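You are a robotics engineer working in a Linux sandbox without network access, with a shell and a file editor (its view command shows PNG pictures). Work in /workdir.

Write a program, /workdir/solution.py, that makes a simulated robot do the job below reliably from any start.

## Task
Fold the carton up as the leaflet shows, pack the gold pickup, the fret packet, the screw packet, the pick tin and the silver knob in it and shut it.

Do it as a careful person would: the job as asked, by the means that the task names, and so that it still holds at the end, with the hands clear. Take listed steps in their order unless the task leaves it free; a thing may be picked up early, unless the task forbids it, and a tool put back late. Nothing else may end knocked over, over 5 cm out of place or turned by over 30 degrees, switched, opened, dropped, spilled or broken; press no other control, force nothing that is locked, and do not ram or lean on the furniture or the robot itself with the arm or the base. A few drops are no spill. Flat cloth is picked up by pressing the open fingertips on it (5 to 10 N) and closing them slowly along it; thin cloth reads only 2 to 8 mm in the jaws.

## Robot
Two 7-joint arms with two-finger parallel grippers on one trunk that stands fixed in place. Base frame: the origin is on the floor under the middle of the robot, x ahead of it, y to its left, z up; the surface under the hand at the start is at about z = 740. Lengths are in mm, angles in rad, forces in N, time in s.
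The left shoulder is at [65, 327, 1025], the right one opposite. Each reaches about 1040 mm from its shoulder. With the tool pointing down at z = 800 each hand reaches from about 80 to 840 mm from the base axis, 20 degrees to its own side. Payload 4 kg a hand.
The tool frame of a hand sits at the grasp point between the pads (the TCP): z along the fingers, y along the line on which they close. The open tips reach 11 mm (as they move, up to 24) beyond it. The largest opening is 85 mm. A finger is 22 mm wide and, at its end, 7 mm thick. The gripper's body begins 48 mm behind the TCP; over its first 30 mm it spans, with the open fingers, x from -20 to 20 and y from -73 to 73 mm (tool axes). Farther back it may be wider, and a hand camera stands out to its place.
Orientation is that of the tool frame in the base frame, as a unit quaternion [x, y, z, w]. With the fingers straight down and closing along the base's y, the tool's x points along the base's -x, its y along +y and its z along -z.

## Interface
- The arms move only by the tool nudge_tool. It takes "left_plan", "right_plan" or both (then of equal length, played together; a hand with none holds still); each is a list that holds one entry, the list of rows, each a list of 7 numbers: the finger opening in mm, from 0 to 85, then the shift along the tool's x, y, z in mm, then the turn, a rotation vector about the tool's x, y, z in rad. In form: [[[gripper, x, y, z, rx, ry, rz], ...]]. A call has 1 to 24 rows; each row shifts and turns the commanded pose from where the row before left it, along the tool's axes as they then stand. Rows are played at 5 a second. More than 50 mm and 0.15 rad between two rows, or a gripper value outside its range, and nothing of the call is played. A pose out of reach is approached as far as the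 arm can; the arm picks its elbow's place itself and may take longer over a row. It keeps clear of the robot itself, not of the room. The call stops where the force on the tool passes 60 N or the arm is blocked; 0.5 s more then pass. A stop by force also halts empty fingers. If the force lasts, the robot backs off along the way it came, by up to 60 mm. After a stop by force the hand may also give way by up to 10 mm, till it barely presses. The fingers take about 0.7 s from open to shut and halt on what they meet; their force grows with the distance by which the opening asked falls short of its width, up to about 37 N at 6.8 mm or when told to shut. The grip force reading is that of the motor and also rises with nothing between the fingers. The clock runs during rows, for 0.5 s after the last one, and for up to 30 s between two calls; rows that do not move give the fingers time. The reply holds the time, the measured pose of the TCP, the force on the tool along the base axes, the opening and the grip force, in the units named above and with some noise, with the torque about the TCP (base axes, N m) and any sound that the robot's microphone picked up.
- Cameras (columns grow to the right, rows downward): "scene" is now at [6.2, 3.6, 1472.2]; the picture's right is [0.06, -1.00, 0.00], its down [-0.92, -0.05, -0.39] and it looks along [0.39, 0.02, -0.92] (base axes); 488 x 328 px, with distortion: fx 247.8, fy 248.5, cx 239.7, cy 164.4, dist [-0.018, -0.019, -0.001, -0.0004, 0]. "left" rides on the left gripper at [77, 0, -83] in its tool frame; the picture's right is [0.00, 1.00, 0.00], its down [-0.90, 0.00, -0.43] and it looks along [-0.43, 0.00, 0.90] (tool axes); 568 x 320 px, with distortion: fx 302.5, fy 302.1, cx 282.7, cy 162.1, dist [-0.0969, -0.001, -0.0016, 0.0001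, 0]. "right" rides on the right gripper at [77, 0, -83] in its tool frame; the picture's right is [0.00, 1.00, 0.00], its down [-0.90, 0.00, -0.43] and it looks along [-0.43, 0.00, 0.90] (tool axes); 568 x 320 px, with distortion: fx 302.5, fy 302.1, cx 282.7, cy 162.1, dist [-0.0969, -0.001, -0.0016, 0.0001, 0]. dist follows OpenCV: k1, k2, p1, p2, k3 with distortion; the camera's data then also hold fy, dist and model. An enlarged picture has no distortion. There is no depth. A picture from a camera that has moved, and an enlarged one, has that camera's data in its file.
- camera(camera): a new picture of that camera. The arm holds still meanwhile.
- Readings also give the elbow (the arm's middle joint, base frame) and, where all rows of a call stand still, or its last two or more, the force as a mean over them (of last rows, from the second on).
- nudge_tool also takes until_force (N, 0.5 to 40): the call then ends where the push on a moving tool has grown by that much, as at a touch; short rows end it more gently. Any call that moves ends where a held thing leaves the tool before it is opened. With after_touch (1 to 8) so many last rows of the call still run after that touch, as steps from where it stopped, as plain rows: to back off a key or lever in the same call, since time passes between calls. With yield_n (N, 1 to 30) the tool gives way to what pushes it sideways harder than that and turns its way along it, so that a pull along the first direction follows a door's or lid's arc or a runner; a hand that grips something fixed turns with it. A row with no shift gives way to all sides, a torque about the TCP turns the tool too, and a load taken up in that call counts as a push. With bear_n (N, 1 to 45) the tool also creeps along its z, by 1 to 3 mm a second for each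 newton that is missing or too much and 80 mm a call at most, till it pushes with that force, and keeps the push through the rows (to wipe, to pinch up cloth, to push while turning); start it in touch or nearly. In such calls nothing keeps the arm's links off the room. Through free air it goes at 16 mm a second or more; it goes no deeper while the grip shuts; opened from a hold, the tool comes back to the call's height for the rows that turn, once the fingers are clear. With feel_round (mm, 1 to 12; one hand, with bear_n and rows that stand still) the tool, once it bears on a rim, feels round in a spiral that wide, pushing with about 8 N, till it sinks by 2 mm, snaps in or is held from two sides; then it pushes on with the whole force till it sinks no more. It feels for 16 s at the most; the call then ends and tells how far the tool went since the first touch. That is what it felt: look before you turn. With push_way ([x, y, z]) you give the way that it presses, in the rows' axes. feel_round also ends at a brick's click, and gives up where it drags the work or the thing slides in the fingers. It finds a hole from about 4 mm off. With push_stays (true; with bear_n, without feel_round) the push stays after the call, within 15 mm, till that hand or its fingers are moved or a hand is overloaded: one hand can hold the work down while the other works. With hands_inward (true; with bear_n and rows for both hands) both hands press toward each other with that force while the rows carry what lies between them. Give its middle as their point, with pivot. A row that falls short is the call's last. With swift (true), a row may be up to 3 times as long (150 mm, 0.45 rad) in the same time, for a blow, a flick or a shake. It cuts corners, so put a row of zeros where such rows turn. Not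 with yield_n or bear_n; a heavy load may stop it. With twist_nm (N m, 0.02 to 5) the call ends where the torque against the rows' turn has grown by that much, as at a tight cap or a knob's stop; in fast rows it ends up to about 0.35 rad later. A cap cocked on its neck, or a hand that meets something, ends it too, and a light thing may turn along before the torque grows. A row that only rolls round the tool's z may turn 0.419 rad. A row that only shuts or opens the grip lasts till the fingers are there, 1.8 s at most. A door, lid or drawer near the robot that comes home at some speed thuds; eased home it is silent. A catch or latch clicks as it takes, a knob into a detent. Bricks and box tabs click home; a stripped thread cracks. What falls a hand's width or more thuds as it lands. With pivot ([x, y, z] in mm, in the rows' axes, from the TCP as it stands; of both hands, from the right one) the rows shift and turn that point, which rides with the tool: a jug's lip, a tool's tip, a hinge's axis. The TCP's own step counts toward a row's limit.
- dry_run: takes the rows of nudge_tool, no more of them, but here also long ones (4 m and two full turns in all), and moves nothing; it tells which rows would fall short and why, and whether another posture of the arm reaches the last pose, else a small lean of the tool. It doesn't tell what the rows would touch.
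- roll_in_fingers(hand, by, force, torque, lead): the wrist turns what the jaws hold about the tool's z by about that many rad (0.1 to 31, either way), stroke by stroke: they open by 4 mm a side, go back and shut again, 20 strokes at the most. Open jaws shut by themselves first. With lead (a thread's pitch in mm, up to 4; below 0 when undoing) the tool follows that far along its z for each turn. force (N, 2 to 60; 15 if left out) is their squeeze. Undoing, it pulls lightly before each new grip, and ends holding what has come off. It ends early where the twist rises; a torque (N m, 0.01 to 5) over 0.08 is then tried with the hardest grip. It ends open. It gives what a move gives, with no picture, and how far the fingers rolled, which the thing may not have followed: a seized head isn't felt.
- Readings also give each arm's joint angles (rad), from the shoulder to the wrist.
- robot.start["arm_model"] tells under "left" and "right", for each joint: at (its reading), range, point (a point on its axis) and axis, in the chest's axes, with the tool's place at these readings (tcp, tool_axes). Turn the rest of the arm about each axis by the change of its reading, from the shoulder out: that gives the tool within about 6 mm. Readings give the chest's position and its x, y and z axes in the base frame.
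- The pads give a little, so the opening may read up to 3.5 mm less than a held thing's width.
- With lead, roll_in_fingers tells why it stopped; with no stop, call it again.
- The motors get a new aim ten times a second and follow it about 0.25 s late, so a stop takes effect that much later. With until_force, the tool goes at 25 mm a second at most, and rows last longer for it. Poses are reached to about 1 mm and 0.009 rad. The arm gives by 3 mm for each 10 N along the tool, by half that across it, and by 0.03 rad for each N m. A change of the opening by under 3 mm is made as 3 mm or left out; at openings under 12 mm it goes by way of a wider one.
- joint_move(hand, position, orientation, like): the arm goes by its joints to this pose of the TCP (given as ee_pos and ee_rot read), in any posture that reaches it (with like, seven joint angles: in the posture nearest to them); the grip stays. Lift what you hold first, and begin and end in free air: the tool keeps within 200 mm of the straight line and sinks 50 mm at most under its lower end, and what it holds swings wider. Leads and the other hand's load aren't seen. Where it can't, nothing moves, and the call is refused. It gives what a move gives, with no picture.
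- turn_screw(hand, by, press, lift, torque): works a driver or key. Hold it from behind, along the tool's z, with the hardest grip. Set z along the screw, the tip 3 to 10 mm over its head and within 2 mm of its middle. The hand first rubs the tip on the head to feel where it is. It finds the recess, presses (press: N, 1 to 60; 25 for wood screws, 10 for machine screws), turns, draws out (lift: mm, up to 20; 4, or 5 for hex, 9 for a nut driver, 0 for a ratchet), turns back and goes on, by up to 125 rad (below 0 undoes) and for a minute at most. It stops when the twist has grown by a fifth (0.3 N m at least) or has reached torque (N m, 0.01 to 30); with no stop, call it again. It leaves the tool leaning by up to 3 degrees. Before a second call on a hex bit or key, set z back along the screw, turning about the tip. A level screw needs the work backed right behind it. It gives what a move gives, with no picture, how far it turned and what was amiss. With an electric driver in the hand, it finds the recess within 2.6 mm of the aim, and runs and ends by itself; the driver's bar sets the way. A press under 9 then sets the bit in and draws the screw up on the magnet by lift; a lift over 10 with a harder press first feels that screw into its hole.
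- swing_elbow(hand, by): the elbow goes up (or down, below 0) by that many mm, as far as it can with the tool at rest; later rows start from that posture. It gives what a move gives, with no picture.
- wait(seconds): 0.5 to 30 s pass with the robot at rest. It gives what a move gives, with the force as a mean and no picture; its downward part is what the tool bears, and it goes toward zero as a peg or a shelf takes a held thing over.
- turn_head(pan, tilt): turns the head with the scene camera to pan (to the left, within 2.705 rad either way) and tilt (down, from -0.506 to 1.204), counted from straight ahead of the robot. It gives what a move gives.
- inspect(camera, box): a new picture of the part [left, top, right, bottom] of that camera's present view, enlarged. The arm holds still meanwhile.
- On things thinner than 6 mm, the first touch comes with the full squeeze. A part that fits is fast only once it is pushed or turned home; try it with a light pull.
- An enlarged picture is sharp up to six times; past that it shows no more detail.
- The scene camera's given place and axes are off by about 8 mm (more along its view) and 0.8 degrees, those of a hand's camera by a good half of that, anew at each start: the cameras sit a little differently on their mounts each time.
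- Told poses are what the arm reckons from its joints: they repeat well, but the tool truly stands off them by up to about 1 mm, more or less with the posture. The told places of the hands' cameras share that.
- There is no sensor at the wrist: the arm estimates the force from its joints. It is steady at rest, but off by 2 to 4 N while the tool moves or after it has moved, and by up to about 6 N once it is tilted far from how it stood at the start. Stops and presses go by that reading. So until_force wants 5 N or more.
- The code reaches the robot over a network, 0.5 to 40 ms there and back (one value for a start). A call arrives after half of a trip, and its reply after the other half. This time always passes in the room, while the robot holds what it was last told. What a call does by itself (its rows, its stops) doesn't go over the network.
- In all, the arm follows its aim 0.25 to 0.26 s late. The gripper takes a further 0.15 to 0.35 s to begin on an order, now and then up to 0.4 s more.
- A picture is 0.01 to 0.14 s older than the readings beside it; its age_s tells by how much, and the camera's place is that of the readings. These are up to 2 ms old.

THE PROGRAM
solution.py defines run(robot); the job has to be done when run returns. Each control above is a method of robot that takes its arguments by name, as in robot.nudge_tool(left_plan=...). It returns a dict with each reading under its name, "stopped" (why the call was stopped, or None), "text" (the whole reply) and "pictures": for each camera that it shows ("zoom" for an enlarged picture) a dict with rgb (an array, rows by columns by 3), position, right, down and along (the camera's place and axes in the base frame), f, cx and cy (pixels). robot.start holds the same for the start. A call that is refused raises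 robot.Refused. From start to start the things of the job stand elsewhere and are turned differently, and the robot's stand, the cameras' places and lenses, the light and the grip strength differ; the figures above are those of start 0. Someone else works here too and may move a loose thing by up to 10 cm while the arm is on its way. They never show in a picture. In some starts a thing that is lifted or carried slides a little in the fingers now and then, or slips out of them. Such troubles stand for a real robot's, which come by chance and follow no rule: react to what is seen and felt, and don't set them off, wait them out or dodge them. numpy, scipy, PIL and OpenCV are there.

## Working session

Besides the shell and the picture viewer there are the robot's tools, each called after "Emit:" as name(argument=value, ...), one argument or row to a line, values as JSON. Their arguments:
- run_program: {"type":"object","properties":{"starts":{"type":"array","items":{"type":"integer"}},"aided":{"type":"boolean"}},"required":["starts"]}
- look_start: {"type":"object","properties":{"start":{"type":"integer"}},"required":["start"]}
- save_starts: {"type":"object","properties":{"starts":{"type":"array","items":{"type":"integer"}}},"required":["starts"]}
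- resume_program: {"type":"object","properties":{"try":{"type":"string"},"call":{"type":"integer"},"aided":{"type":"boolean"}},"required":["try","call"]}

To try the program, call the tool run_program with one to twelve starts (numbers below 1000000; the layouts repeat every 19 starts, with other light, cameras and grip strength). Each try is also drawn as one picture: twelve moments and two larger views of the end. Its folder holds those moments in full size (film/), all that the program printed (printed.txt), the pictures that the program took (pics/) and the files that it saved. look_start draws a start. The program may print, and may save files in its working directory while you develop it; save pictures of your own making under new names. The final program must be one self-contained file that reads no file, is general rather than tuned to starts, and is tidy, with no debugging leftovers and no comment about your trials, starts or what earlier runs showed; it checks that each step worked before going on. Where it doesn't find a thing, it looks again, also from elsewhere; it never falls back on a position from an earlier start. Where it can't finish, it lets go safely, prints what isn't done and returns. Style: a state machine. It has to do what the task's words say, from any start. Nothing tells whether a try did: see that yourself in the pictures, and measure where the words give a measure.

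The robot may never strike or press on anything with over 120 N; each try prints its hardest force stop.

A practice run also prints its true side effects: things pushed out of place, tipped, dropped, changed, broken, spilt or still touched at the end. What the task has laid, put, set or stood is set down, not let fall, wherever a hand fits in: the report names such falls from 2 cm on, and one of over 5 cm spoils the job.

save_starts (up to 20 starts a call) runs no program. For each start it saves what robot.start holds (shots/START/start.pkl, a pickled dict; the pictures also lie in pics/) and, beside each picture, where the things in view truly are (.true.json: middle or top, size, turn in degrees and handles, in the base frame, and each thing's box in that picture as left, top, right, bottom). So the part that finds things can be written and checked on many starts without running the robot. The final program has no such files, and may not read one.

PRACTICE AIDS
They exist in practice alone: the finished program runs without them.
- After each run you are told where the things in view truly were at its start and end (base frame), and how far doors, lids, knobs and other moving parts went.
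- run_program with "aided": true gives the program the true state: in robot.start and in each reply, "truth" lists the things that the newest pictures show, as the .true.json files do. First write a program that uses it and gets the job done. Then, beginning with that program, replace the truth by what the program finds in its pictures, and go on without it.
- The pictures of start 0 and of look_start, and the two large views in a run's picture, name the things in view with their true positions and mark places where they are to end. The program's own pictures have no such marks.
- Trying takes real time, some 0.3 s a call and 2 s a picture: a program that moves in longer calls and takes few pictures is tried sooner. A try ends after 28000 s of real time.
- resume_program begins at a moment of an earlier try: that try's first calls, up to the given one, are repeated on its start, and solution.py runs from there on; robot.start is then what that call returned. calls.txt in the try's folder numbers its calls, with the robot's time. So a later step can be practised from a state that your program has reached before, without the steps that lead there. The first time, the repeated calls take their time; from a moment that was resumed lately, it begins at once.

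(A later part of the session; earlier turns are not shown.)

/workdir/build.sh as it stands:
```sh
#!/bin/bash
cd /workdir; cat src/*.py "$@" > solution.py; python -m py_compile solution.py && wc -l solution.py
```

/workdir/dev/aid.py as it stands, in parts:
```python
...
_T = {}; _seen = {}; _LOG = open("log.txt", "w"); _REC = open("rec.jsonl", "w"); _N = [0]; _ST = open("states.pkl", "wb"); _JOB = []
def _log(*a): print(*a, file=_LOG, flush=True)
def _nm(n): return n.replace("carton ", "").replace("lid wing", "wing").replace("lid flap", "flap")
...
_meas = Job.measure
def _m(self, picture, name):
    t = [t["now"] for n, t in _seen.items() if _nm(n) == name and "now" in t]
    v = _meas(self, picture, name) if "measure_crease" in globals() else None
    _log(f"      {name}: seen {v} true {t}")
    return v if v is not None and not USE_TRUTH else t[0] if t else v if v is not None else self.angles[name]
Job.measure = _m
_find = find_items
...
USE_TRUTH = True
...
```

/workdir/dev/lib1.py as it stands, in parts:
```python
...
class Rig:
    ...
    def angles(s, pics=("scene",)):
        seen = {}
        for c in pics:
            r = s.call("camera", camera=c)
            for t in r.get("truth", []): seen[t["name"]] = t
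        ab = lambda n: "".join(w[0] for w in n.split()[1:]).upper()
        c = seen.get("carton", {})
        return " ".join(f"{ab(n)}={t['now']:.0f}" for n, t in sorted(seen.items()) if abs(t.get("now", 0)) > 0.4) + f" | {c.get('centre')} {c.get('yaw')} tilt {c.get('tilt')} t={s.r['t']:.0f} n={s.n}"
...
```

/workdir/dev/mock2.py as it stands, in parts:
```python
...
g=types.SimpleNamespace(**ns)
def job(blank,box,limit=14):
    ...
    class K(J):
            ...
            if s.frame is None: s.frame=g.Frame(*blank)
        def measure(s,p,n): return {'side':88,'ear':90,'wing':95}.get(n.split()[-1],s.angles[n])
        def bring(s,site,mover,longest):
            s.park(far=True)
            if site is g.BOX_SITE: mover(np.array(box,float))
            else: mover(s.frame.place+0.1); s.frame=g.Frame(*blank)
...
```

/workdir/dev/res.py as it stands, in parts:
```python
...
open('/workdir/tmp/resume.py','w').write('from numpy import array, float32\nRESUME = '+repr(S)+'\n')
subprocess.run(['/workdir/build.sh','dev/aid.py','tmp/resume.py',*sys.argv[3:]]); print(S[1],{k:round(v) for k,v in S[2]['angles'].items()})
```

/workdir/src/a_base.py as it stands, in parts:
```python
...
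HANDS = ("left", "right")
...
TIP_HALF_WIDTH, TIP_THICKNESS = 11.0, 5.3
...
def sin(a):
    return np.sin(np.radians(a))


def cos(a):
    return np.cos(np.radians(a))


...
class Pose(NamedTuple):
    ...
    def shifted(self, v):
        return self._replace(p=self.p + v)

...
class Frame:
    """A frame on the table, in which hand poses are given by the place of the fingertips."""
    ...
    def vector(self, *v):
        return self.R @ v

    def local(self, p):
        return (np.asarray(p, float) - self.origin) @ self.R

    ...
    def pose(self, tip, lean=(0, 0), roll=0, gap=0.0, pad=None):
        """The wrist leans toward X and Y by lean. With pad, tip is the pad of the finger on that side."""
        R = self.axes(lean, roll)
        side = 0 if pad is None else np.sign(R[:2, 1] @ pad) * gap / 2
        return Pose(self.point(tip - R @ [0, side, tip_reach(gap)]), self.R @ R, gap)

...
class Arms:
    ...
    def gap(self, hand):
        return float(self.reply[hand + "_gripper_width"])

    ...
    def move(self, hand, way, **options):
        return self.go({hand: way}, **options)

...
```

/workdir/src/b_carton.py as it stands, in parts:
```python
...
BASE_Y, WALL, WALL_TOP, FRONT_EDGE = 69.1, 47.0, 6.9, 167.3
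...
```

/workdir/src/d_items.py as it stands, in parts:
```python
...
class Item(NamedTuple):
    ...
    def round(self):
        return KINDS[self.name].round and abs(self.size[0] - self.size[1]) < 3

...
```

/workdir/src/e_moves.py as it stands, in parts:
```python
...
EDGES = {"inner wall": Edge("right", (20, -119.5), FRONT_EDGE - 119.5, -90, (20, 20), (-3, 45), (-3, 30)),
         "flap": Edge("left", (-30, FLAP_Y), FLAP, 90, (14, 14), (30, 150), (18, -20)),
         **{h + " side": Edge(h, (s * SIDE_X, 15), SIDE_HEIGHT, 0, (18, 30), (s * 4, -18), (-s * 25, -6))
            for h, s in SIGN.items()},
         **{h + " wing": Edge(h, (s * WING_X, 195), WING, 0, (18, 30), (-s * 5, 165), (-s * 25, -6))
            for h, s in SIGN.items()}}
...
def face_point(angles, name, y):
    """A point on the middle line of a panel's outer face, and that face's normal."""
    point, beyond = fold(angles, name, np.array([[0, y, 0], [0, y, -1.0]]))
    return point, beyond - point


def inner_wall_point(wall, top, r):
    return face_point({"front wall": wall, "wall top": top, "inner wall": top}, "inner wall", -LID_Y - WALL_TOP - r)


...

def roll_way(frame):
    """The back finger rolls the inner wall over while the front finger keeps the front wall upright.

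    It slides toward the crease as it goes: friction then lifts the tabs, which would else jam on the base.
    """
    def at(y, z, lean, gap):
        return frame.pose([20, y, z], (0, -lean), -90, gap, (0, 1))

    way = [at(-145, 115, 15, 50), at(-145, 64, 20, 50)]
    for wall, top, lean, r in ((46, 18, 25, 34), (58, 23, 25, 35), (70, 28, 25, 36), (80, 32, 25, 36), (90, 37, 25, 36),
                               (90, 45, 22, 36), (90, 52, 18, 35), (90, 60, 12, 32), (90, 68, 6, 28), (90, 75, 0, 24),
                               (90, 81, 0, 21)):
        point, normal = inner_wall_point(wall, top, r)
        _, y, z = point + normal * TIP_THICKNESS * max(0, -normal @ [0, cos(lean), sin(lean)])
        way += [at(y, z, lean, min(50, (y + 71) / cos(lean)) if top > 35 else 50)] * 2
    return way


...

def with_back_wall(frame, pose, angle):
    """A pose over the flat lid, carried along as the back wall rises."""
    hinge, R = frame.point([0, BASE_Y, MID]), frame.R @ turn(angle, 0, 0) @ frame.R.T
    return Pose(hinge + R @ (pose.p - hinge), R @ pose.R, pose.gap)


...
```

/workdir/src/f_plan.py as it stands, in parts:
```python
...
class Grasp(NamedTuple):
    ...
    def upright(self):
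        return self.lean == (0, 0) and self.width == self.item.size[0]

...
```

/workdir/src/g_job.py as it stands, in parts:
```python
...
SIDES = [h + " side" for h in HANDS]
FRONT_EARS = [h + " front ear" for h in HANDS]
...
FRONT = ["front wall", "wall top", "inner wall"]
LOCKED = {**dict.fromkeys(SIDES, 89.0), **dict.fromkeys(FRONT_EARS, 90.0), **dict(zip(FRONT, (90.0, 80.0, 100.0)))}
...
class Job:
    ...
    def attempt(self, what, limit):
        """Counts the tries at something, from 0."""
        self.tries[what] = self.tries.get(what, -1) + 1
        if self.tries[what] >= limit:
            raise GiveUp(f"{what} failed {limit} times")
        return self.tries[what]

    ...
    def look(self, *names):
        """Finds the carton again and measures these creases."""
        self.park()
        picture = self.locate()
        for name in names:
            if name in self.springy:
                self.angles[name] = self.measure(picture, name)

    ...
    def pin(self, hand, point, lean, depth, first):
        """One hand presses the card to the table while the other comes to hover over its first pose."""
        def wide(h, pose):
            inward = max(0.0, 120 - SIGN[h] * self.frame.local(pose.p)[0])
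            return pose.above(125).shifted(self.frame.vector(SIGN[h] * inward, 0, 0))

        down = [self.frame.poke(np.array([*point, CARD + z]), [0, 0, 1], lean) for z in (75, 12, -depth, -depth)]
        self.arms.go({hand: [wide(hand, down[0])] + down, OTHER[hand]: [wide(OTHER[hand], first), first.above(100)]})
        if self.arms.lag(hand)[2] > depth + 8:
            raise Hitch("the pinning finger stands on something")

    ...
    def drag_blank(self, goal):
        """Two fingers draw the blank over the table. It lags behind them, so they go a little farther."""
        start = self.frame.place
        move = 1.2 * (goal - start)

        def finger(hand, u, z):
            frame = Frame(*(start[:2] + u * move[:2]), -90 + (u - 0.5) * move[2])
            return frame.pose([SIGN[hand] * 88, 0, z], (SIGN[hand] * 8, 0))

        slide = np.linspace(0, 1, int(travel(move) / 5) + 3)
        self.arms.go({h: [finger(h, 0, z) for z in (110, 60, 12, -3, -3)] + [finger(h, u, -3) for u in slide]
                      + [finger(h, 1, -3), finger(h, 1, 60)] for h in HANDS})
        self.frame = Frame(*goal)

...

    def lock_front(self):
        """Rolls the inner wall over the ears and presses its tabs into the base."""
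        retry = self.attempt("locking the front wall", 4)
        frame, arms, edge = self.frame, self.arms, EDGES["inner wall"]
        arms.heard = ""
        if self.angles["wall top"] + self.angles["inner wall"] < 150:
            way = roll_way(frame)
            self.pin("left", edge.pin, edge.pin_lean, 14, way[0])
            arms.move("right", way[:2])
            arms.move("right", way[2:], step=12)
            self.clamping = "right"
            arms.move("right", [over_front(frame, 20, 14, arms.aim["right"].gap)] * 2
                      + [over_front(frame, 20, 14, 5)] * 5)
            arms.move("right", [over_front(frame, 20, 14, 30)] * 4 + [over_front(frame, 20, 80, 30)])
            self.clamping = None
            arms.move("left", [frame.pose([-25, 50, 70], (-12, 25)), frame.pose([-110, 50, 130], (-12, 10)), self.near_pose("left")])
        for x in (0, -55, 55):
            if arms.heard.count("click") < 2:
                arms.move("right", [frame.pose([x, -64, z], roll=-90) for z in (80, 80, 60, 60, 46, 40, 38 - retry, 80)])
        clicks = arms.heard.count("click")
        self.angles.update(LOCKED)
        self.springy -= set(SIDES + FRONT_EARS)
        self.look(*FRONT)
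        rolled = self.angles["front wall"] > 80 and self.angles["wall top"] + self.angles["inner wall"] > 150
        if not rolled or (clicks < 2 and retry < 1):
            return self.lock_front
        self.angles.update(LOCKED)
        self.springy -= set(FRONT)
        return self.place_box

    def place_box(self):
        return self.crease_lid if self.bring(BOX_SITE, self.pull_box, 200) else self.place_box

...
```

```bash
cd /workdir; python - <<'EOF'
p='src/e_moves.py'; s=open(p).read()
a=s.index('def roll_way'); b=s.index('def with_back_wall')
s=s[:a]+'''def roll_way(frame, half_rolled):
    """The back finger rolls the inner wall over while the front finger keeps the front wall upright."""
    def by_back(y, z, lean, gap):
        return frame.pose([20, y, z], (0, -lean), -90, gap, (0, 1))

    def by_front(wall, off=0.0):
        point, normal = face_point({"front wall": wall}, "front wall", -BASE_Y - 24)
        return frame.pose(point + off * normal + [20, 0, 0], (0, -32), -90, 62, (0, -1))

    way = []
    for wall, top, lean, r in ((46, 18, 25, 34), (58, 23, 25, 35), (70, 28, 25, 36), (80, 32, 25, 36), (90, 37, 25, 36),
                               (90, 45, 22, 36), (90, 52, 18, 35), (90, 60, 12, 32), (90, 68, 6, 28)):
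        point, normal = inner_wall_point(wall, top, r)
        _, y, z = point + normal * TIP_THICKNESS * max(0, -normal @ [0, cos(lean), sin(lean)])
        way += [by_back(y, z, lean, min(50, (y + 71) / cos(lean)) if top > 35 else 50)] * 2
    if half_rolled:
        way = [by_front(45, 14).shifted(frame.vector(0, -22, 90)), by_front(45, 14).shifted(frame.vector(0, -22, 35)),
               by_front(45, 14)] + [by_front(wall) for wall in (45, 60, 75, 88)] + way[12:]
    else:
        way = [by_back(-145, 115, 15, 50), by_back(-145, 64, 20, 50)] + way
    return way + [by_back(-48.5, z, 0, 22) for z in (20, 20, 9, 9)]


def over_front(frame, x, z, gap, rock=0.0):
    """The jaws astride the doubled front wall."""
    return frame.pose([x, -BASE_Y + WALL_TOP / 2, z], (rock, 0), -90, gap)


'''+s[b:]
open(p,'w').write(s)

p='src/g_job.py'; s=open(p).read()
s=s.replace("for z in (75, 12, -depth, -depth)]","for z in (75, 12, *np.linspace(5, -depth, 5), -depth)]")
s=s.replace('''[finger(h, 0, z) for z in (110, 60, 12, -3, -3)] + [finger(h, u, -3) for u in slide]
                      + [finger(h, 1, -3), finger(h, 1, 60)] for h in HANDS})''','''[finger(h, 0, z) for z in (110, 60, 14, 7, 2, -1)] + [finger(h, u, -1) for u in slide]
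                      + [finger(h, 1, -1), finger(h, 1, 60)] for h in HANDS})''')
a=s.index('    def lock_front'); b=s.index('    def place_box')
s=s[:a]+'''    def roll_front(self):
        """Rolls the inner wall over the ears and pinches it home, low down, since its tabs drag on the base."""
        frame, arms, edge = self.frame, self.arms, EDGES["inner wall"]
        way = roll_way(frame, self.angles["inner wall"] > 25)
        self.pin("left", edge.pin, edge.pin_lean, 14, way[0])
        arms.move("right", way[:2])
        arms.move("right", way[2:], step=12)
        self.clamping = "right"
        arms.move("right", [over_front(frame, 20, 9, 0)] * 6)
        for _ in range(3):
            if arms.gap("right") > 11:
                arms.move("right", [over_front(frame, 20, 10, 0, rock) for rock in (8, 8, -8, -8, 0, 0)])
        arms.move("right", [over_front(frame, 20, 10, 30)] * 4 + [over_front(frame, 20, 80, 30)])
        self.clamping = None
        arms.move("left", [frame.pose([-25, 50, 70], (-12, 25)), frame.pose([-110, 50, 130], (-12, 10))])

    def lock_front(self):
        """Closes the double wall and presses its tabs into the base until both have clicked."""
        self.look(*FRONT)
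        if self.angles["front wall"] < 25:
            return self.raise_front
        if self.angles["front wall"] < 78:
            self.attempt("rolling the front wall", 5)
            self.roll_front()
            return self.lock_front
        for x in (0, -55, 55, 0):
            if self.arms.heard.count("click") < 2:
                depth = self.attempt("locking the front wall", 12) // 2
                self.arms.move("right", [self.frame.pose([x, -64, z], roll=-90)
                                         for z in (80, 80, 60, 54, 48, 43, 38 - depth, 38 - depth, 80)])
        self.angles.update(LOCKED)
        self.springy -= set(SIDES + FRONT_EARS + FRONT)
        return self.place_box

'''+s[b:]
open(p,'w').write(s)

p='dev/aid.py'; s=open(p).read()
a=s.index('def _m(self'); b=s.index('Job.measure = _m')
s=s[:a]+'''def _true(name):
    S = {_nm(n): t for n, t in _seen.items()}
    if "now" in S.get(name, {}): return S[name]["now"]
    c = _T["carton"]; F = Frame(*c["centre"][:2], c["yaw"])
    for child, parent, s in (("wall top", "front wall", -1), ("inner wall", "front wall", -1), ("lid", "back wall", 1)):
        if name == parent and child in S:
            _, y, z = F.local(S[child]["pivot"]); a = np.degrees(np.arctan2(z - 1.4, s * y - BASE_Y))
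            return a - (7 if child == "inner wall" and a > 20 else 0)
def _m(self, picture, name):
    t = _true(name)
    v = _meas(self, picture, name) if "measure_crease" in globals() else None
    _log(f"      {name}: seen {v if v is None else round(v)} true {t if t is None else round(t)}")
    return v if v is not None and not USE_TRUTH else t if t is not None else v if v is not None else self.angles.get(name, 0)
'''+s[b:]
open(p,'w').write(s)
EOF
grep -n "front wall\"\] >\|self.heard\|arms.heard" src/*.py; python - <<'EOF'
import json
for l in open('/workdir/runs/038_start14/rec.jsonl'):
    r=json.loads(l)
    if r['n']>96:
        print([t for t in r['truth'] if 'wall top' in t['name'] ]); break
EOF
```

```text
src/a_base.py:125:        self.robot, self.reply, self.heard = robot, robot.start, ""
src/a_base.py:147:        self.heard += "".join(re.findall(r"heard:.*", reply["text"]))
src/g_job.py:430:            if self.arms.heard.count("click") < 2:
[{'name': 'carton wall top', 'centre': [365.0, 172.0, 781.0], 'moves': 'turns', 'axis': [-0.03, 1.0, 0.0], 'pivot': [366.0, 172.0, 778.0], 'now': 27.6, 'shut_open': [90.0, 0.0]}]
```

```bash
cd /workdir; ./build.sh dev/aid.py; python dev/mock2.py 465 165 -90 400 180 -90 2>&1 | grep -v REACH | cut -c1-200 | head
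```

```text
1667 solution.py
Gave up: rolling the front wall failed 5 times. Not done: lock_front, place_box, crease_lid, raise_lid, pack, shut.
t 268 calls 95
```

```bash
cd /workdir; python - <<'EOF'
p='dev/mock2.py'; s=open(p).read()
s=s.replace("def measure(s,p,n): return {","def measure(s,p,n):\n            k=s.tries.get('rolling the front wall',-1)\n            if n in g.FRONT and k>=0: return 90 if k>0 else 50\n            return {")
open(p,'w').write(s)
EOF
python dev/mock2.py 465 165 -90 400 180 -90 2>&1 | grep -v REACH | cut -c1-200 | head
```

```text
t 449 calls 176
```

Emit:
run_program(
  starts=[14,9,0,4,13,5],
  aided=true,
)

```text
start 14: the program ran to its end; ended at 351 s after 173 calls; force stops 0; side effects: none; picture: runs/045_start14/film.png
truly, at the start (base frame, mm): carton middle [511.0, 166.0, 741.0], turned -82.0 degrees; gold pickup middle [638.0, -194.0, 751.0], turned -97.0 degrees; carton inside top [512.0, 167.0, 743.0], turned -82.0 degrees; fret packet middle [576.0, -67.0, 749.0], turned 77.0 degrees; screw packet middle [324.0, -63.0, 750.0], turned -50.0 degrees; pick tin middle [418.0, -87.0, 748.0], turned 30.0 degrees; silver knob middle [441.0, -157.0, 750.0], turned 164.0 degrees; carton left side middle [492.0, 290.0, 741.0], turned to 0.0 degrees (shut 90.0, open 0.0); carton front wall middle [419.0, 153.0, 741.0], turned to -0.0 degrees (shut 90.0, open 0.0); carton back wall middle [602.0, 180.0, 741.0], turned to -0.0 degrees (shut 90.0, open 0.0); carton wall top middle [392.0, 149.0, 741.0], turned to -0.0 degrees (shut 90.0, open 0.0); carton left front ear middle [399.0, 276.0, 741.0], turned to -0.0 degrees (shut 90.0, open 0.0); carton left back ear middle [584.0, 303.0, 741.0], turned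 to 0.0 degrees (shut 90.0, open 0.0); carton inner wall middle [366.0, 145.0, 741.0], turned to 0.0 degrees (shut 90.0, open 0.0); carton right side middle [529.0, 43.0, 741.0], turned to 0.0 degrees (shut 90.0, open 0.0); carton lid middle [689.0, 193.0, 741.0], turned to -0.0 degrees (shut 90.0, open 0.0)
truly, at the end (base frame, mm): carton middle [399.0, 175.0, 742.0], turned -91.0 degrees; gold pickup middle [638.0, -194.0, 751.0], turned -97.0 degrees; carton inside top [401.0, 175.0, 743.0], turned -91.0 degrees; fret packet middle [576.0, -67.0, 749.0], turned 77.0 degrees; screw packet middle [324.0, -63.0, 750.0], turned -50.0 degrees; pick tin middle [418.0, -87.0, 748.0], turned 30.0 degrees; silver knob middle [441.0, -157.0, 750.0], turned 164.0 degrees; carton right side middle [398.0, 74.0, 765.0], turned to 89.3 degrees (shut 90.0, open 0.0); carton right back ear middle [461.0, 99.0, 765.0], turned to 97.7 degrees (shut 90.0, open 0.0); carton right lid wing middle [581.0, 58.0, 742.0], turned to 0.1 degrees (shut 90.0, open 0.0); carton right front ear middle [332.0, 104.0, 765.0], turned to 89.6 degrees (shut 90.0, open 0.0); carton wall top middle [333.0, 176.0, 789.0], turned to 84.8 degrees (shut 90.0, open 0.0); carton back wall middle [492.0, 174.0, 742.0], turned to -0.1 degrees (shut 90.0, open 0.0); carton inner wall middle [337.0, 176.0, 766.0], turned to 94.3 degrees (shut 90.0, open 0.0); carton front wall middle [330.0, 176.0, 765.0], turned to 89.4 degrees (shut 90.0, open 0.0); amber volume knob middle [420.0, -375.0, 748.0], turned -90.0 degrees
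truly, parts that move: carton left side turns from 90 (shut) to 0 (open) degrees: 0 at the start, 0 to 145.8 on the way, 89.5 at the end; carton front wall turns from 90 (shut) to 0 (open) degrees: -0 at the start, -0.1 to 96.1 on the way, 89.4 at the end; carton back wall turns from 90 (shut) to 0 (open) degrees: -0 at the start, -0.1 to 0.3 on the way, -0.1 at the end; carton wall top turns from 90 (shut) to 0 (open) degrees: -0 at the start, -0 to 97.3 on the way, 84.8 at the end; carton left front ear turns from 90 (shut) to 0 (open) degrees: -0 at the start, -27.1 to 152.2 on the way, 89.6 at the end; carton left back ear turns from 90 (shut) to 0 (open) degrees: 0 at the start, -27 to 163.5 on the way, 95.8 at the end; carton inner wall turns from 90 (shut) to 0 (open) degrees: 0 at the start, 0 to 108.5 on the way, 94.3 at the end; carton right side turns from 90 (shut) to 0 (open) degrees: 0 at the start, 0 to 145.5 on the way, 89.3 at the end
crease_lid: the pinning finger stands on something
crease_lid: the pinning finger stands on something
crease_lid: the pinning finger stands on something
crease_lid: the pinning finger stands on something
crease_lid: the pinning finger stands on something
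crease_lid: the pinning finger stands on something
Gave up: creasing the right wing failed 6 times. Not done: crease_lid, raise_lid, pack, shut.
495s FW=89 IW=94 RBE=98 RFE=90 RS=89 WT=85 {'creasing the left wing': 1, 'creasing the right wing': 6, 'recovering in crease_lid': 5}

start 9: the program ran to its end; ended at 325 s after 145 calls; force stops 0; side effects: none; picture: runs/045_start9/film.png
truly, at the start (base frame, mm): carton middle [400.0, 131.0, 741.0], turned -69.0 degrees; gold pickup middle [499.0, -292.0, 751.0], turned 4.0 degrees; carton inside top [402.0, 132.0, 743.0], turned -69.0 degrees; fret packet middle [347.0, -146.0, 749.0], turned -157.0 degrees; screw packet middle [484.0, -117.0, 750.0], turned -26.0 degrees; pick tin middle [348.0, -243.0, 748.0], turned 36.0 degrees; silver knob middle [512.0, -184.0, 750.0], turned -5.0 degrees; carton back wall middle [487.0, 165.0, 741.0], turned to -0.0 degrees (shut 90.0, open 0.0); carton right back ear middle [531.0, 48.0, 741.0], turned to 0.0 degrees (shut 90.0, open 0.0); carton lid middle [569.0, 196.0, 741.0], turned to -0.0 degrees (shut 90.0, open 0.0); carton right lid wing middle [612.0, 90.0, 741.0], turned to 0.0 degrees (shut 90.0, open 0.0); carton right side middle [445.0, 15.0, 741.0], turned to 0.0 degrees (shut 90.0, open 0.0); carton lid flap middle [646.0, 226.0, 741.0], turned to 0.0 degrees (shut 90.0, open 0.0); carton left back ear middle [442.0, 281.0, 741.0], turned to 0.0 degrees (shut 90.0, open 0.0); carton left lid wing middle [530.0, 304.0, 741.0], turned to 0.0 degrees (shut 90.0, open 0.0); thumbwheel post middle [440.0, -394.0, 760.0], turned -90.0 degrees
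truly, at the end (base frame, mm): carton middle [455.0, 146.0, 741.0], turned -89.0 degrees; gold pickup middle [499.0, -292.0, 751.0], turned 4.0 degrees; carton inside top [457.0, 146.0, 743.0], turned -89.0 degrees; fret packet middle [347.0, -146.0, 749.0], turned -157.0 degrees; screw packet middle [484.0, -117.0, 750.0], turned -26.0 degrees; pick tin middle [348.0, -243.0, 748.0], turned 36.0 degrees; silver knob middle [512.0, -184.0, 750.0], turned -5.0 degrees; carton left side middle [453.0, 249.0, 765.0], turned to 86.7 degrees (shut 90.0, open 0.0); carton right side middle [457.0, 43.0, 765.0], turned to 85.7 degrees (shut 90.0, open 0.0); carton left back ear middle [517.0, 224.0, 766.0], turned to 95.6 degrees (shut 90.0, open 0.0); carton right front ear middle [388.0, 70.0, 767.0], turned to 83.8 degrees (shut 90.0, open 0.0); carton right back ear middle [520.0, 70.0, 767.0], turned to 94.6 degrees (shut 90.0, open 0.0); carton inner wall middle [376.0, 144.0, 794.0], turned to 76.3 degrees (shut 90.0, open 0.0); carton left lid wing middle [636.0, 264.0, 742.0], turned to 0.0 degrees (shut 90.0, open 0.0); carton wall top middle [356.0, 144.0, 782.0], turned to 29.2 degrees (shut 90.0, open 0.0); care case middle [650.0, 525.0, 756.0], turned -90.0 degrees
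truly, parts that move: carton back wall turns from 90 (shut) to 0 (open) degrees: -0 at the start, -0 to 0.8 on the way, 0.3 at the end; carton right back ear turns from 90 (shut) to 0 (open) degrees: 0 at the start, -23 to 161.5 on the way, 94.6 at the end; carton lid turns from 90 (shut) to 0 (open) degrees: -0 at the start, -0.2 to -0 on the way, -0.1 at the end; carton right lid wing turns from 90 (shut) to 0 (open) degrees: 0 at the start, 0 to 0 on the way, 0 at the end; carton right side turns from 90 (shut) to 0 (open) degrees: 0 at the start, 0 to 144.3 on the way, 85.7 at the end; carton lid flap turns from 90 (shut) to 0 (open) degrees: 0 at the start, 0 to 0 on the way, 0 at the end; carton left back ear turns from 90 (shut) to 0 (open) degrees: 0 at the start, -27.7 to 163.6 on the way, 95.6 at the end; carton left lid wing turns from 90 (shut) to 0 (open) degrees: 0 at the start, 0 to 0 on the way, 0 at the end
Gave up: rolling the front wall failed 5 times. Not done: lock_front, place_box, crease_lid, raise_lid, pack, shut.
472s IW=76 LBE=96 LFE=85 LS=87 RBE=95 RFE=84 RS=86 WT=29 {'rolling the front wall': 5}

start 0: the program ran to its end; ended at 367 s after 173 calls; force stops 0; side effects: none; picture: runs/045_start0/film.png
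truly, at the start (base frame, mm): carton middle [385.0, 260.0, 741.0], turned -110.0 degrees; gold pickup middle [607.0, -20.0, 751.0], turned 160.0 degrees; carton inside top [386.0, 259.0, 743.0], turned -110.0 degrees; fret packet middle [343.0, -54.0, 749.0], turned -101.0 degrees; screw packet middle [458.0, -96.0, 750.0], turned 148.0 degrees; pick tin middle [441.0, 31.0, 748.0], turned -151.0 degrees; silver knob middle [373.0, 57.0, 750.0], turned -70.0 degrees; carton left side middle [428.0, 377.0, 741.0], turned to 0.0 degrees (shut 90.0, open 0.0); amber volume knob middle [420.0, -225.0, 748.0], turned -90.0 degrees; thumbwheel post middle [490.0, -244.0, 760.0], turned -90.0 degrees; carton left back ear middle [515.0, 345.0, 741.0], turned to 0.0 degrees (shut 90.0, open 0.0); carton back wall middle [472.0, 228.0, 741.0], turned to -0.0 degrees (shut 90.0, open 0.0); carton right lid wing middle [517.0, 89.0, 741.0], turned to 0.0 degrees (shut 90.0, open 0.0); carton left front ear middle [339.0, 410.0, 741.0], turned to -0.0 degrees (shut 90.0, open 0.0); carton right back ear middle [428.0, 111.0, 741.0], turned to 0.0 degrees (shut 90.0, open 0.0); carton front wall middle [298.0, 292.0, 741.0], turned to -0.0 degrees (shut 90.0, open 0.0)
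truly, at the end (base frame, mm): carton middle [397.0, 203.0, 742.0], turned -90.0 degrees; gold pickup middle [607.0, -20.0, 751.0], turned 160.0 degrees; carton inside top [398.0, 203.0, 743.0], turned -90.0 degrees; fret packet middle [343.0, -54.0, 749.0], turned -101.0 degrees; screw packet middle [458.0, -96.0, 750.0], turned 148.0 degrees; pick tin middle [441.0, 31.0, 748.0], turned -151.0 degrees; silver knob middle [373.0, 57.0, 750.0], turned -70.0 degrees; carton right lid wing middle [580.0, 89.0, 742.0], turned to 0.2 degrees (shut 90.0, open 0.0); thumbwheel post middle [490.0, -244.0, 760.0], turned -90.0 degrees; carton right back ear middle [460.0, 128.0, 766.0], turned to 95.3 degrees (shut 90.0, open 0.0); amber volume knob middle [420.0, -225.0, 748.0], turned -90.0 degrees; carton right side middle [397.0, 101.0, 765.0], turned to 88.8 degrees (shut 90.0, open 0.0); thumbwheel post middle [490.0, -288.0, 760.0], turned -90.0 degrees; saddle bridge middle [560.0, -310.0, 746.0], turned 0.0 degrees; gold tailpiece middle [612.0, -310.0, 747.0], turned 0.0 degrees; black tone knob middle [420.0, -281.0, 748.0], turned -90.0 degrees
truly, parts that move: carton left side turns from 90 (shut) to 0 (open) degrees: 0 at the start, 0 to 144.2 on the way, 88.8 at the end; carton left back ear turns from 90 (shut) to 0 (open) degrees: 0 at the start, -22.5 to 161.3 on the way, 94.4 at the end; carton back wall turns from 90 (shut) to 0 (open) degrees: -0 at the start, -0 to 0.3 on the way, -0 at the end; carton right lid wing turns from 90 (shut) to 0 (open) degrees: 0 at the start, 0 to 0.2 on the way, 0.2 at the end; carton left front ear turns from 90 (shut) to 0 (open) degrees: -0 at the start, -22.6 to 151.9 on the way, 89.6 at the end; carton right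 back ear turns from 90 (shut) to 0 (open) degrees: 0 at the start, -22.9 to 162.2 on the way, 95.3 at the end; carton front wall turns from 90 (shut) to 0 (open) degrees: -0 at the start, -0.1 to 94.3 on the way, 89.5 at the end; carton inner wall turns from 90 (shut) to 0 (open) degrees: -0 at the start, -0.3 to 109.3 on the way, 98.9 at the end
crease_lid: the pinning finger stands on something
crease_lid: the pinning finger stands on something
crease_lid: the pinning finger stands on something
crease_lid: the pinning finger stands on something
crease_lid: the pinning finger stands on something
crease_lid: the pinning finger stands on something
Gave up: creasing the right wing failed 6 times. Not done: crease_lid, raise_lid, pack, shut.
513s RBE=95 RS=89 {'raising the front wall': 1, 'creasing the right wing': 6, 'recovering in crease_lid': 5}

start 4: the program ran to its end; ended at 617 s after 303 calls; force stops 0; side effects: none; picture: runs/045_start4/film.png
truly, at the start (base frame, mm): carton middle [620.0, 238.0, 741.0], turned -166.0 degrees; gold pickup middle [837.0, 38.0, 751.0], turned 25.0 degrees; carton inside top [620.0, 237.0, 743.0], turned -166.0 degrees; fret packet middle [737.0, -211.0, 749.0], turned -107.0 degrees; screw packet middle [570.0, -92.0, 750.0], turned 135.0 degrees; pick tin middle [823.0, -101.0, 748.0], turned -120.0 degrees; silver knob middle [619.0, -148.0, 750.0], turned -55.0 degrees; carton right side middle [498.0, 208.0, 741.0], turned to 0.0 degrees (shut 90.0, open 0.0); carton right front ear middle [476.0, 300.0, 741.0], turned to -0.0 degrees (shut 90.0, open 0.0); carton right back ear middle [521.0, 119.0, 741.0], turned to 0.0 degrees (shut 90.0, open 0.0); carton right lid wing middle [553.0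, 33.0, 741.0], turned to 0.0 degrees (shut 90.0, open 0.0); carton front wall middle [597.0, 328.0, 741.0], turned to -0.0 degrees (shut 90.0, open 0.0); carton back wall middle [642.0, 148.0, 741.0], turned to -0.0 degrees (shut 90.0, open 0.0); carton lid flap middle [683.0, -17.0, 741.0], turned to 0.0 degrees (shut 90.0, open 0.0); carton wall top middle [591.0, 354.0, 741.0], turned to -0.0 degrees (shut 90.0, open 0.0); carton inner wall middle [585.0, 380.0, 741.0], turned to 0.0 degrees (shut 90.0, open 0.0)
truly, at the end (base frame, mm): carton middle [489.0, 172.0, 741.0], turned -94.0 degrees; gold pickup middle [838.0, 38.0, 751.0], turned 24.0 degrees; carton inside top [491.0, 171.0, 743.0], turned -94.0 degrees; fret packet middle [737.0, -211.0, 749.0], turned -107.0 degrees; screw packet middle [570.0, -92.0, 750.0], turned 135.0 degrees; pick tin middle [823.0, -101.0, 748.0], turned -120.0 degrees; silver knob middle [619.0, -148.0, 750.0], turned -55.0 degrees; carton left side middle [496.0, 274.0, 765.0], turned to 86.4 degrees (shut 90.0, open 0.0); carton left front ear middle [426.0, 250.0, 767.0], turned to 84.4 degrees (shut 90.0, open 0.0); carton right side middle [482.0, 68.0, 765.0], turned to 84.8 degrees (shut 90.0, open 0.0); carton left back ear middle [558.0, 244.0, 767.0], turned to 95.4 degrees (shut 90.0, open 0.0); care case middle [407.0, 583.0, 756.0], turned -45.0 degrees; carton right front ear middle [415.0, 102.0, 768.0], turned to 83.1 degrees (shut 90.0, open 0.0); carton right back ear middle [547.0, 90.0, 767.0], turned to 95.6 degrees (shut 90.0, open 0.0); carton inner wall middle [411.0, 177.0, 795.0], turned to 72.4 degrees (shut 90.0, open 0.0); carton wall top middle [390.0, 178.0, 781.0], turned to 31.4 degrees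 (shut 90.0, open 0.0)
truly, parts that move: carton right side turns from 90 (shut) to 0 (open) degrees: 0 at the start, 0 to 142.9 on the way, 84.8 at the end; carton right front ear turns from 90 (shut) to 0 (open) degrees: -0 at the start, -19.2 to 151.3 on the way, 83.1 at the end; carton right back ear turns from 90 (shut) to 0 (open) degrees: 0 at the start, -19.1 to 163.3 on the way, 95.6 at the end; carton right lid wing turns from 90 (shut) to 0 (open) degrees: 0 at the start, 0 to 0 on the way, 0 at the end; carton front wall turns from 90 (shut) to 0 (open) degrees: -0 at the start, -0.1 to 94.4 on the way, 50.9 at the end; carton back wall turns from 90 (shut) to 0 (open) degrees: -0 at the start, -0 to 0.7 on the way, 0.3 at the end; carton lid flap turns from 90 (shut) to 0 (open) degrees: 0 at the start, 0 to 0 on the way, -0 at the end; carton wall top turns from 90 (shut) to 0 (open) degrees: -0 at the start, -0 to 58.4 on the way, 31.4 at the end
Gave up: rolling the front wall failed 5 times. Not done: lock_front, place_box, crease_lid, raise_lid, pack, shut.
836s IW=72 LBE=95 LFE=84 LS=86 RBE=96 RFE=83 RS=85 WT=31 {'raising the front wall': 1, 'rolling the front wall': 5}

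start 13: the program ran to its end; ended at 590 s after 285 calls; force stops 0; side effects: none; picture: runs/045_start13/film.png
truly, at the start (base frame, mm): carton middle [514.0, 103.0, 741.0], turned -39.0 degrees; gold pickup middle [610.0, -132.0, 751.0], turned 9.0 degrees; carton inside top [515.0, 104.0, 743.0], turned -39.0 degrees; fret packet middle [696.0, -16.0, 749.0], turned -71.0 degrees; screw packet middle [847.0, -117.0, 750.0], turned -176.0 degrees; pick tin middle [799.0, 61.0, 748.0], turned 49.0 degrees; silver knob middle [810.0, -52.0, 750.0], turned 28.0 degrees; carton back wall middle [572.0, 175.0, 741.0], turned to -0.0 degrees (shut 90.0, open 0.0); carton left back ear middle [474.0, 253.0, 741.0], turned to 0.0 degrees (shut 90.0, open 0.0); carton left side middle [416.0, 181.0, 741.0], turned to 0.0 degrees (shut 90.0, open 0.0); carton right front ear middle [553.0, -49.0, 741.0], turned to -0.0 degrees (shut 90.0, open 0.0); carton lid middle [627.0, 244.0, 741.0], turned to -0.0 degrees (shut 90.0, open 0.0); carton left lid wing middle [539.0, 318.0, 741.0], turned to 0.0 degrees (shut 90.0, open 0.0); carton front wall middle [456.0, 30.0, 741.0], turned to -0.0 degrees (shut 90.0, open 0.0); carton left front ear middle [357.0, 107.0, 741.0], turned to -0.0 degrees (shut 90.0, open 0.0); carton inner wall middle [423.0, -11.0, 741.0], turned to -0.0 degrees (shut 90.0, open 0.0)
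truly, at the end (base frame, mm): carton middle [399.0, 174.0, 741.0], turned -88.0 degrees; gold pickup middle [610.0, -132.0, 751.0], turned 9.0 degrees; carton inside top [401.0, 175.0, 743.0], turned -88.0 degrees; fret packet middle [696.0, -16.0, 749.0], turned -71.0 degrees; screw packet middle [847.0, -117.0, 750.0], turned -176.0 degrees; pick tin middle [799.0, 61.0, 748.0], turned 49.0 degrees; carton left side middle [396.0, 276.0, 765.0], turned to 89.8 degrees (shut 90.0, open 0.0); carton right side middle [403.0, 73.0, 765.0], turned to 89.6 degrees (shut 90.0, open 0.0); carton left back ear middle [460.0, 252.0, 765.0], turned to 95.4 degrees (shut 90.0, open 0.0); care case middle [407.0, 583.0, 756.0], turned -45.0 degrees; carton right front ear middle [336.0, 100.0, 765.0], turned to 89.6 degrees (shut 90.0, open 0.0); carton right back ear middle [464.0, 101.0, 765.0], turned to 96.3 degrees (shut 90.0, open 0.0); carton wall top middle [333.0, 172.0, 789.0], turned to 81.7 degrees (shut 90.0, open 0.0); carton left lid wing middle [578.0, 295.0, 742.0], turned to 0.0 degrees (shut 90.0, open 0.0); carton inner wall middle [337.0, 172.0, 766.0], turned to 97.3 degrees (shut 90.0, open 0.0); carton front wall middle [330.0, 172.0, 765.0], turned to 89.4 degrees (shut 90.0, open 0.0)
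truly, parts that move: carton back wall turns from 90 (shut) to 0 (open) degrees: -0 at the start, -0.1 to 0.6 on the way, -0 at the end; carton left back ear turns from 90 (shut) to 0 (open) degrees: 0 at the start, -27.9 to 162.8 on the way, 95.4 at the end; carton left side turns from 90 (shut) to 0 (open) degrees: 0 at the start, 0 to 146.5 on the way, 89.8 at the end; carton right front ear turns from 90 (shut) to 0 (open) degrees: -0 at the start, -26.5 to 150.6 on the way, 89.6 at the end; carton lid turns from 90 (shut) to 0 (open) degrees: -0 at the start, -0.3 to -0 on the way, 0 at the end; carton left lid wing turns from 90 (shut) to 0 (open) degrees: 0 at the start, 0 to 0 on the way, 0 at the end; carton front wall turns from 90 (shut) to 0 (open) degrees: -0 at the start, -0.1 to 94.1 on the way, 89.4 at the end; carton left front ear turns from 90 (shut) to 0 (open) degrees: -0 at the start, -27.9 to 153.5 on the way, 89.6 at the end
Gave up: creasing the left wing failed 6 times. Not done: crease_lid, raise_lid, pack, shut.
751s IW=97 LBE=95 LFE=90 LS=90 RBE=96 RFE=90 RS=90 WT=82 {'raising the front wall': 1, 'creasing the left wing': 6}

start 5: the program ran to its end; ended at 794 s after 429 calls; force stops 0; side effects: none; picture: runs/045_start5/film.png
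truly, at the start (base frame, mm): carton middle [376.0, 245.0, 741.0], turned -118.0 degrees; gold pickup middle [333.0, 66.0, 751.0], turned -108.0 degrees; carton inside top [378.0, 244.0, 743.0], turned -118.0 degrees; fret packet middle [429.0, 9.0, 749.0], turned 30.0 degrees; screw packet middle [511.0, -142.0, 750.0], turned -62.0 degrees; pick tin middle [386.0, -67.0, 748.0], turned 120.0 degrees; silver knob middle [494.0, -22.0, 750.0], turned 71.0 degrees; carton left back ear middle [516.0, 313.0, 741.0], turned to 0.0 degrees (shut 90.0, open 0.0); carton left lid wing middle [592.0, 261.0, 741.0], turned to 0.0 degrees (shut 90.0, open 0.0); carton left side middle [435.0, 356.0, 741.0], turned to 0.0 degrees (shut 90.0, open 0.0); carton back wall middle [459.0, 202.0, 741.0], turned to -0.0 degrees (shut 90.0, open 0.0); carton lid middle [536.0, 161.0, 741.0], turned to -0.0 degrees (shut 90.0, open 0.0); carton lid flap middle [610.0, 123.0, 741.0], turned to 0.0 degrees (shut 90.0, open 0.0); carton left front ear middle [350.0, 400.0, 741.0], turned to -0.0 degrees (shut 90.0, open 0.0); thumbwheel post middle [440.0, -294.0, 760.0], turned -90.0 degrees; amber volume knob middle [370.0, -275.0, 748.0], turned -90.0 degrees
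truly, at the end (base frame, mm): carton middle [393.0, 216.0, 741.0], turned -89.0 degrees; gold pickup middle [406.0, 273.0, 754.0], turned -89.0 degrees; carton inside top [395.0, 216.0, 743.0], turned -89.0 degrees; fret packet middle [408.0, 219.0, 752.0], turned -179.0 degrees; screw packet middle [368.0, 159.0, 753.0], turned 1.0 degrees; pick tin middle [422.0, 161.0, 751.0], turned -178.0 degrees; silver knob middle [357.0, 266.0, 753.0], turned 87.0 degrees; carton wall top middle [327.0, 215.0, 789.0], turned to 84.1 degrees (shut 90.0, open 0.0); carton inner wall middle [331.0, 215.0, 766.0], turned to 95.0 degrees (shut 90.0, open 0.0); carton front wall middle [324.0, 215.0, 765.0], turned to 89.4 degrees (shut 90.0, open 0.0); carton right side middle [395.0, 114.0, 765.0], turned to 89.6 degrees (shut 90.0, open 0.0); carton left side middle [391.0, 317.0, 765.0], turned to 89.8 degrees (shut 90.0, open 0.0); carton right back ear middle [458.0, 142.0, 765.0], turned to 95.3 degrees (shut 90.0, open 0.0); carton left back ear middle [455.0, 292.0, 765.0], turned to 95.8 degrees (shut 90.0, open 0.0); carton lid middle [541.0, 219.0, 820.0], turned to 0.4 degrees (shut 90.0, open 0.0); carton back wall middle [479.0, 218.0, 758.0], turned to 44.4 degrees (shut 90.0, open 0.0)
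truly, parts that move: carton left back ear turns from 90 (shut) to 0 (open) degrees: 0 at the start, -27.9 to 163.2 on the way, 95.8 at the end; carton left lid wing turns from 90 (shut) to 0 (open) degrees: 0 at the start, 0 to 163.4 on the way, 94.5 at the end; carton left side turns from 90 (shut) to 0 (open) degrees: 0 at the start, 0 to 146.6 on the way, 89.8 at the end; carton back wall turns from 90 (shut) to 0 (open) degrees: -0 at the start, -0.1 to 44.8 on the way, 44.4 at the end; carton lid turns from 90 (shut) to 0 (open) degrees: -0 at the start, -1.4 to 14 on the way, 0.4 at the end; carton lid flap turns from 90 (shut) to 0 (open) degrees: 0 at the start, 0 to 94.7 on the way, 46.7 at the end; carton left front ear turns from 90 (shut) to 0 (open) degrees: -0 at the start, -27.9 to 150.1 on the way, 89.6 at the end; carton inner wall turns from 90 (shut) to 0 (open) degrees: -0 at the start, -0 to 109.1 on the way, 95 at the end
pack: the fret packet is no longer where it was seen
pack: the fret packet is no longer where it was seen
pack: the fret packet is no longer where it was seen
pack: the fret packet is no longer where it was seen
pack: the fret packet is no longer where it was seen
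pack: the fret packet is no longer where it was seen
pack: the fret packet is no longer where it was seen
pack: the silver knob isn't in the jaws
Gave up: finding the silver knob failed 5 times. Not done: pack, shut.
1128s BW=44 FW=89 IW=95 LBE=96 LS=90 RBE=95 RS=90 WT=84 {'taking the gold pickup': 1, 'taking the silver knob': 1, 'taking the fret packet': 7, 'recovering in pack': 7, 'finding the silver knob': 5}
```

```bash
cd /workdir; ls; wc -l src/*; ls runs | tail -20; cat build.sh
```

```text
__pycache__
bak
build.sh
dev
pics
runs
shots
solution.py
src
start0
tmp
  211 src/a_base.py
   77 src/b_carton.py
  209 src/c_vision.py
  119 src/d_items.py
  149 src/e_moves.py
  242 src/f_plan.py
  558 src/g_job.py
 1565 total
037_start19
037_start22
037_start23
037_start31
037_start32
037_start35
038_start14
038_start9
039_start14
040_start14
041_start14
042_start9
043_start9
044_start9
045_start0
045_start13
045_start14
045_start4
045_start5
045_start9
#!/bin/bash
cd /workdir; cat src/*.py "$@" > solution.py; python -m py_compile solution.py && wc -l solution.py
```

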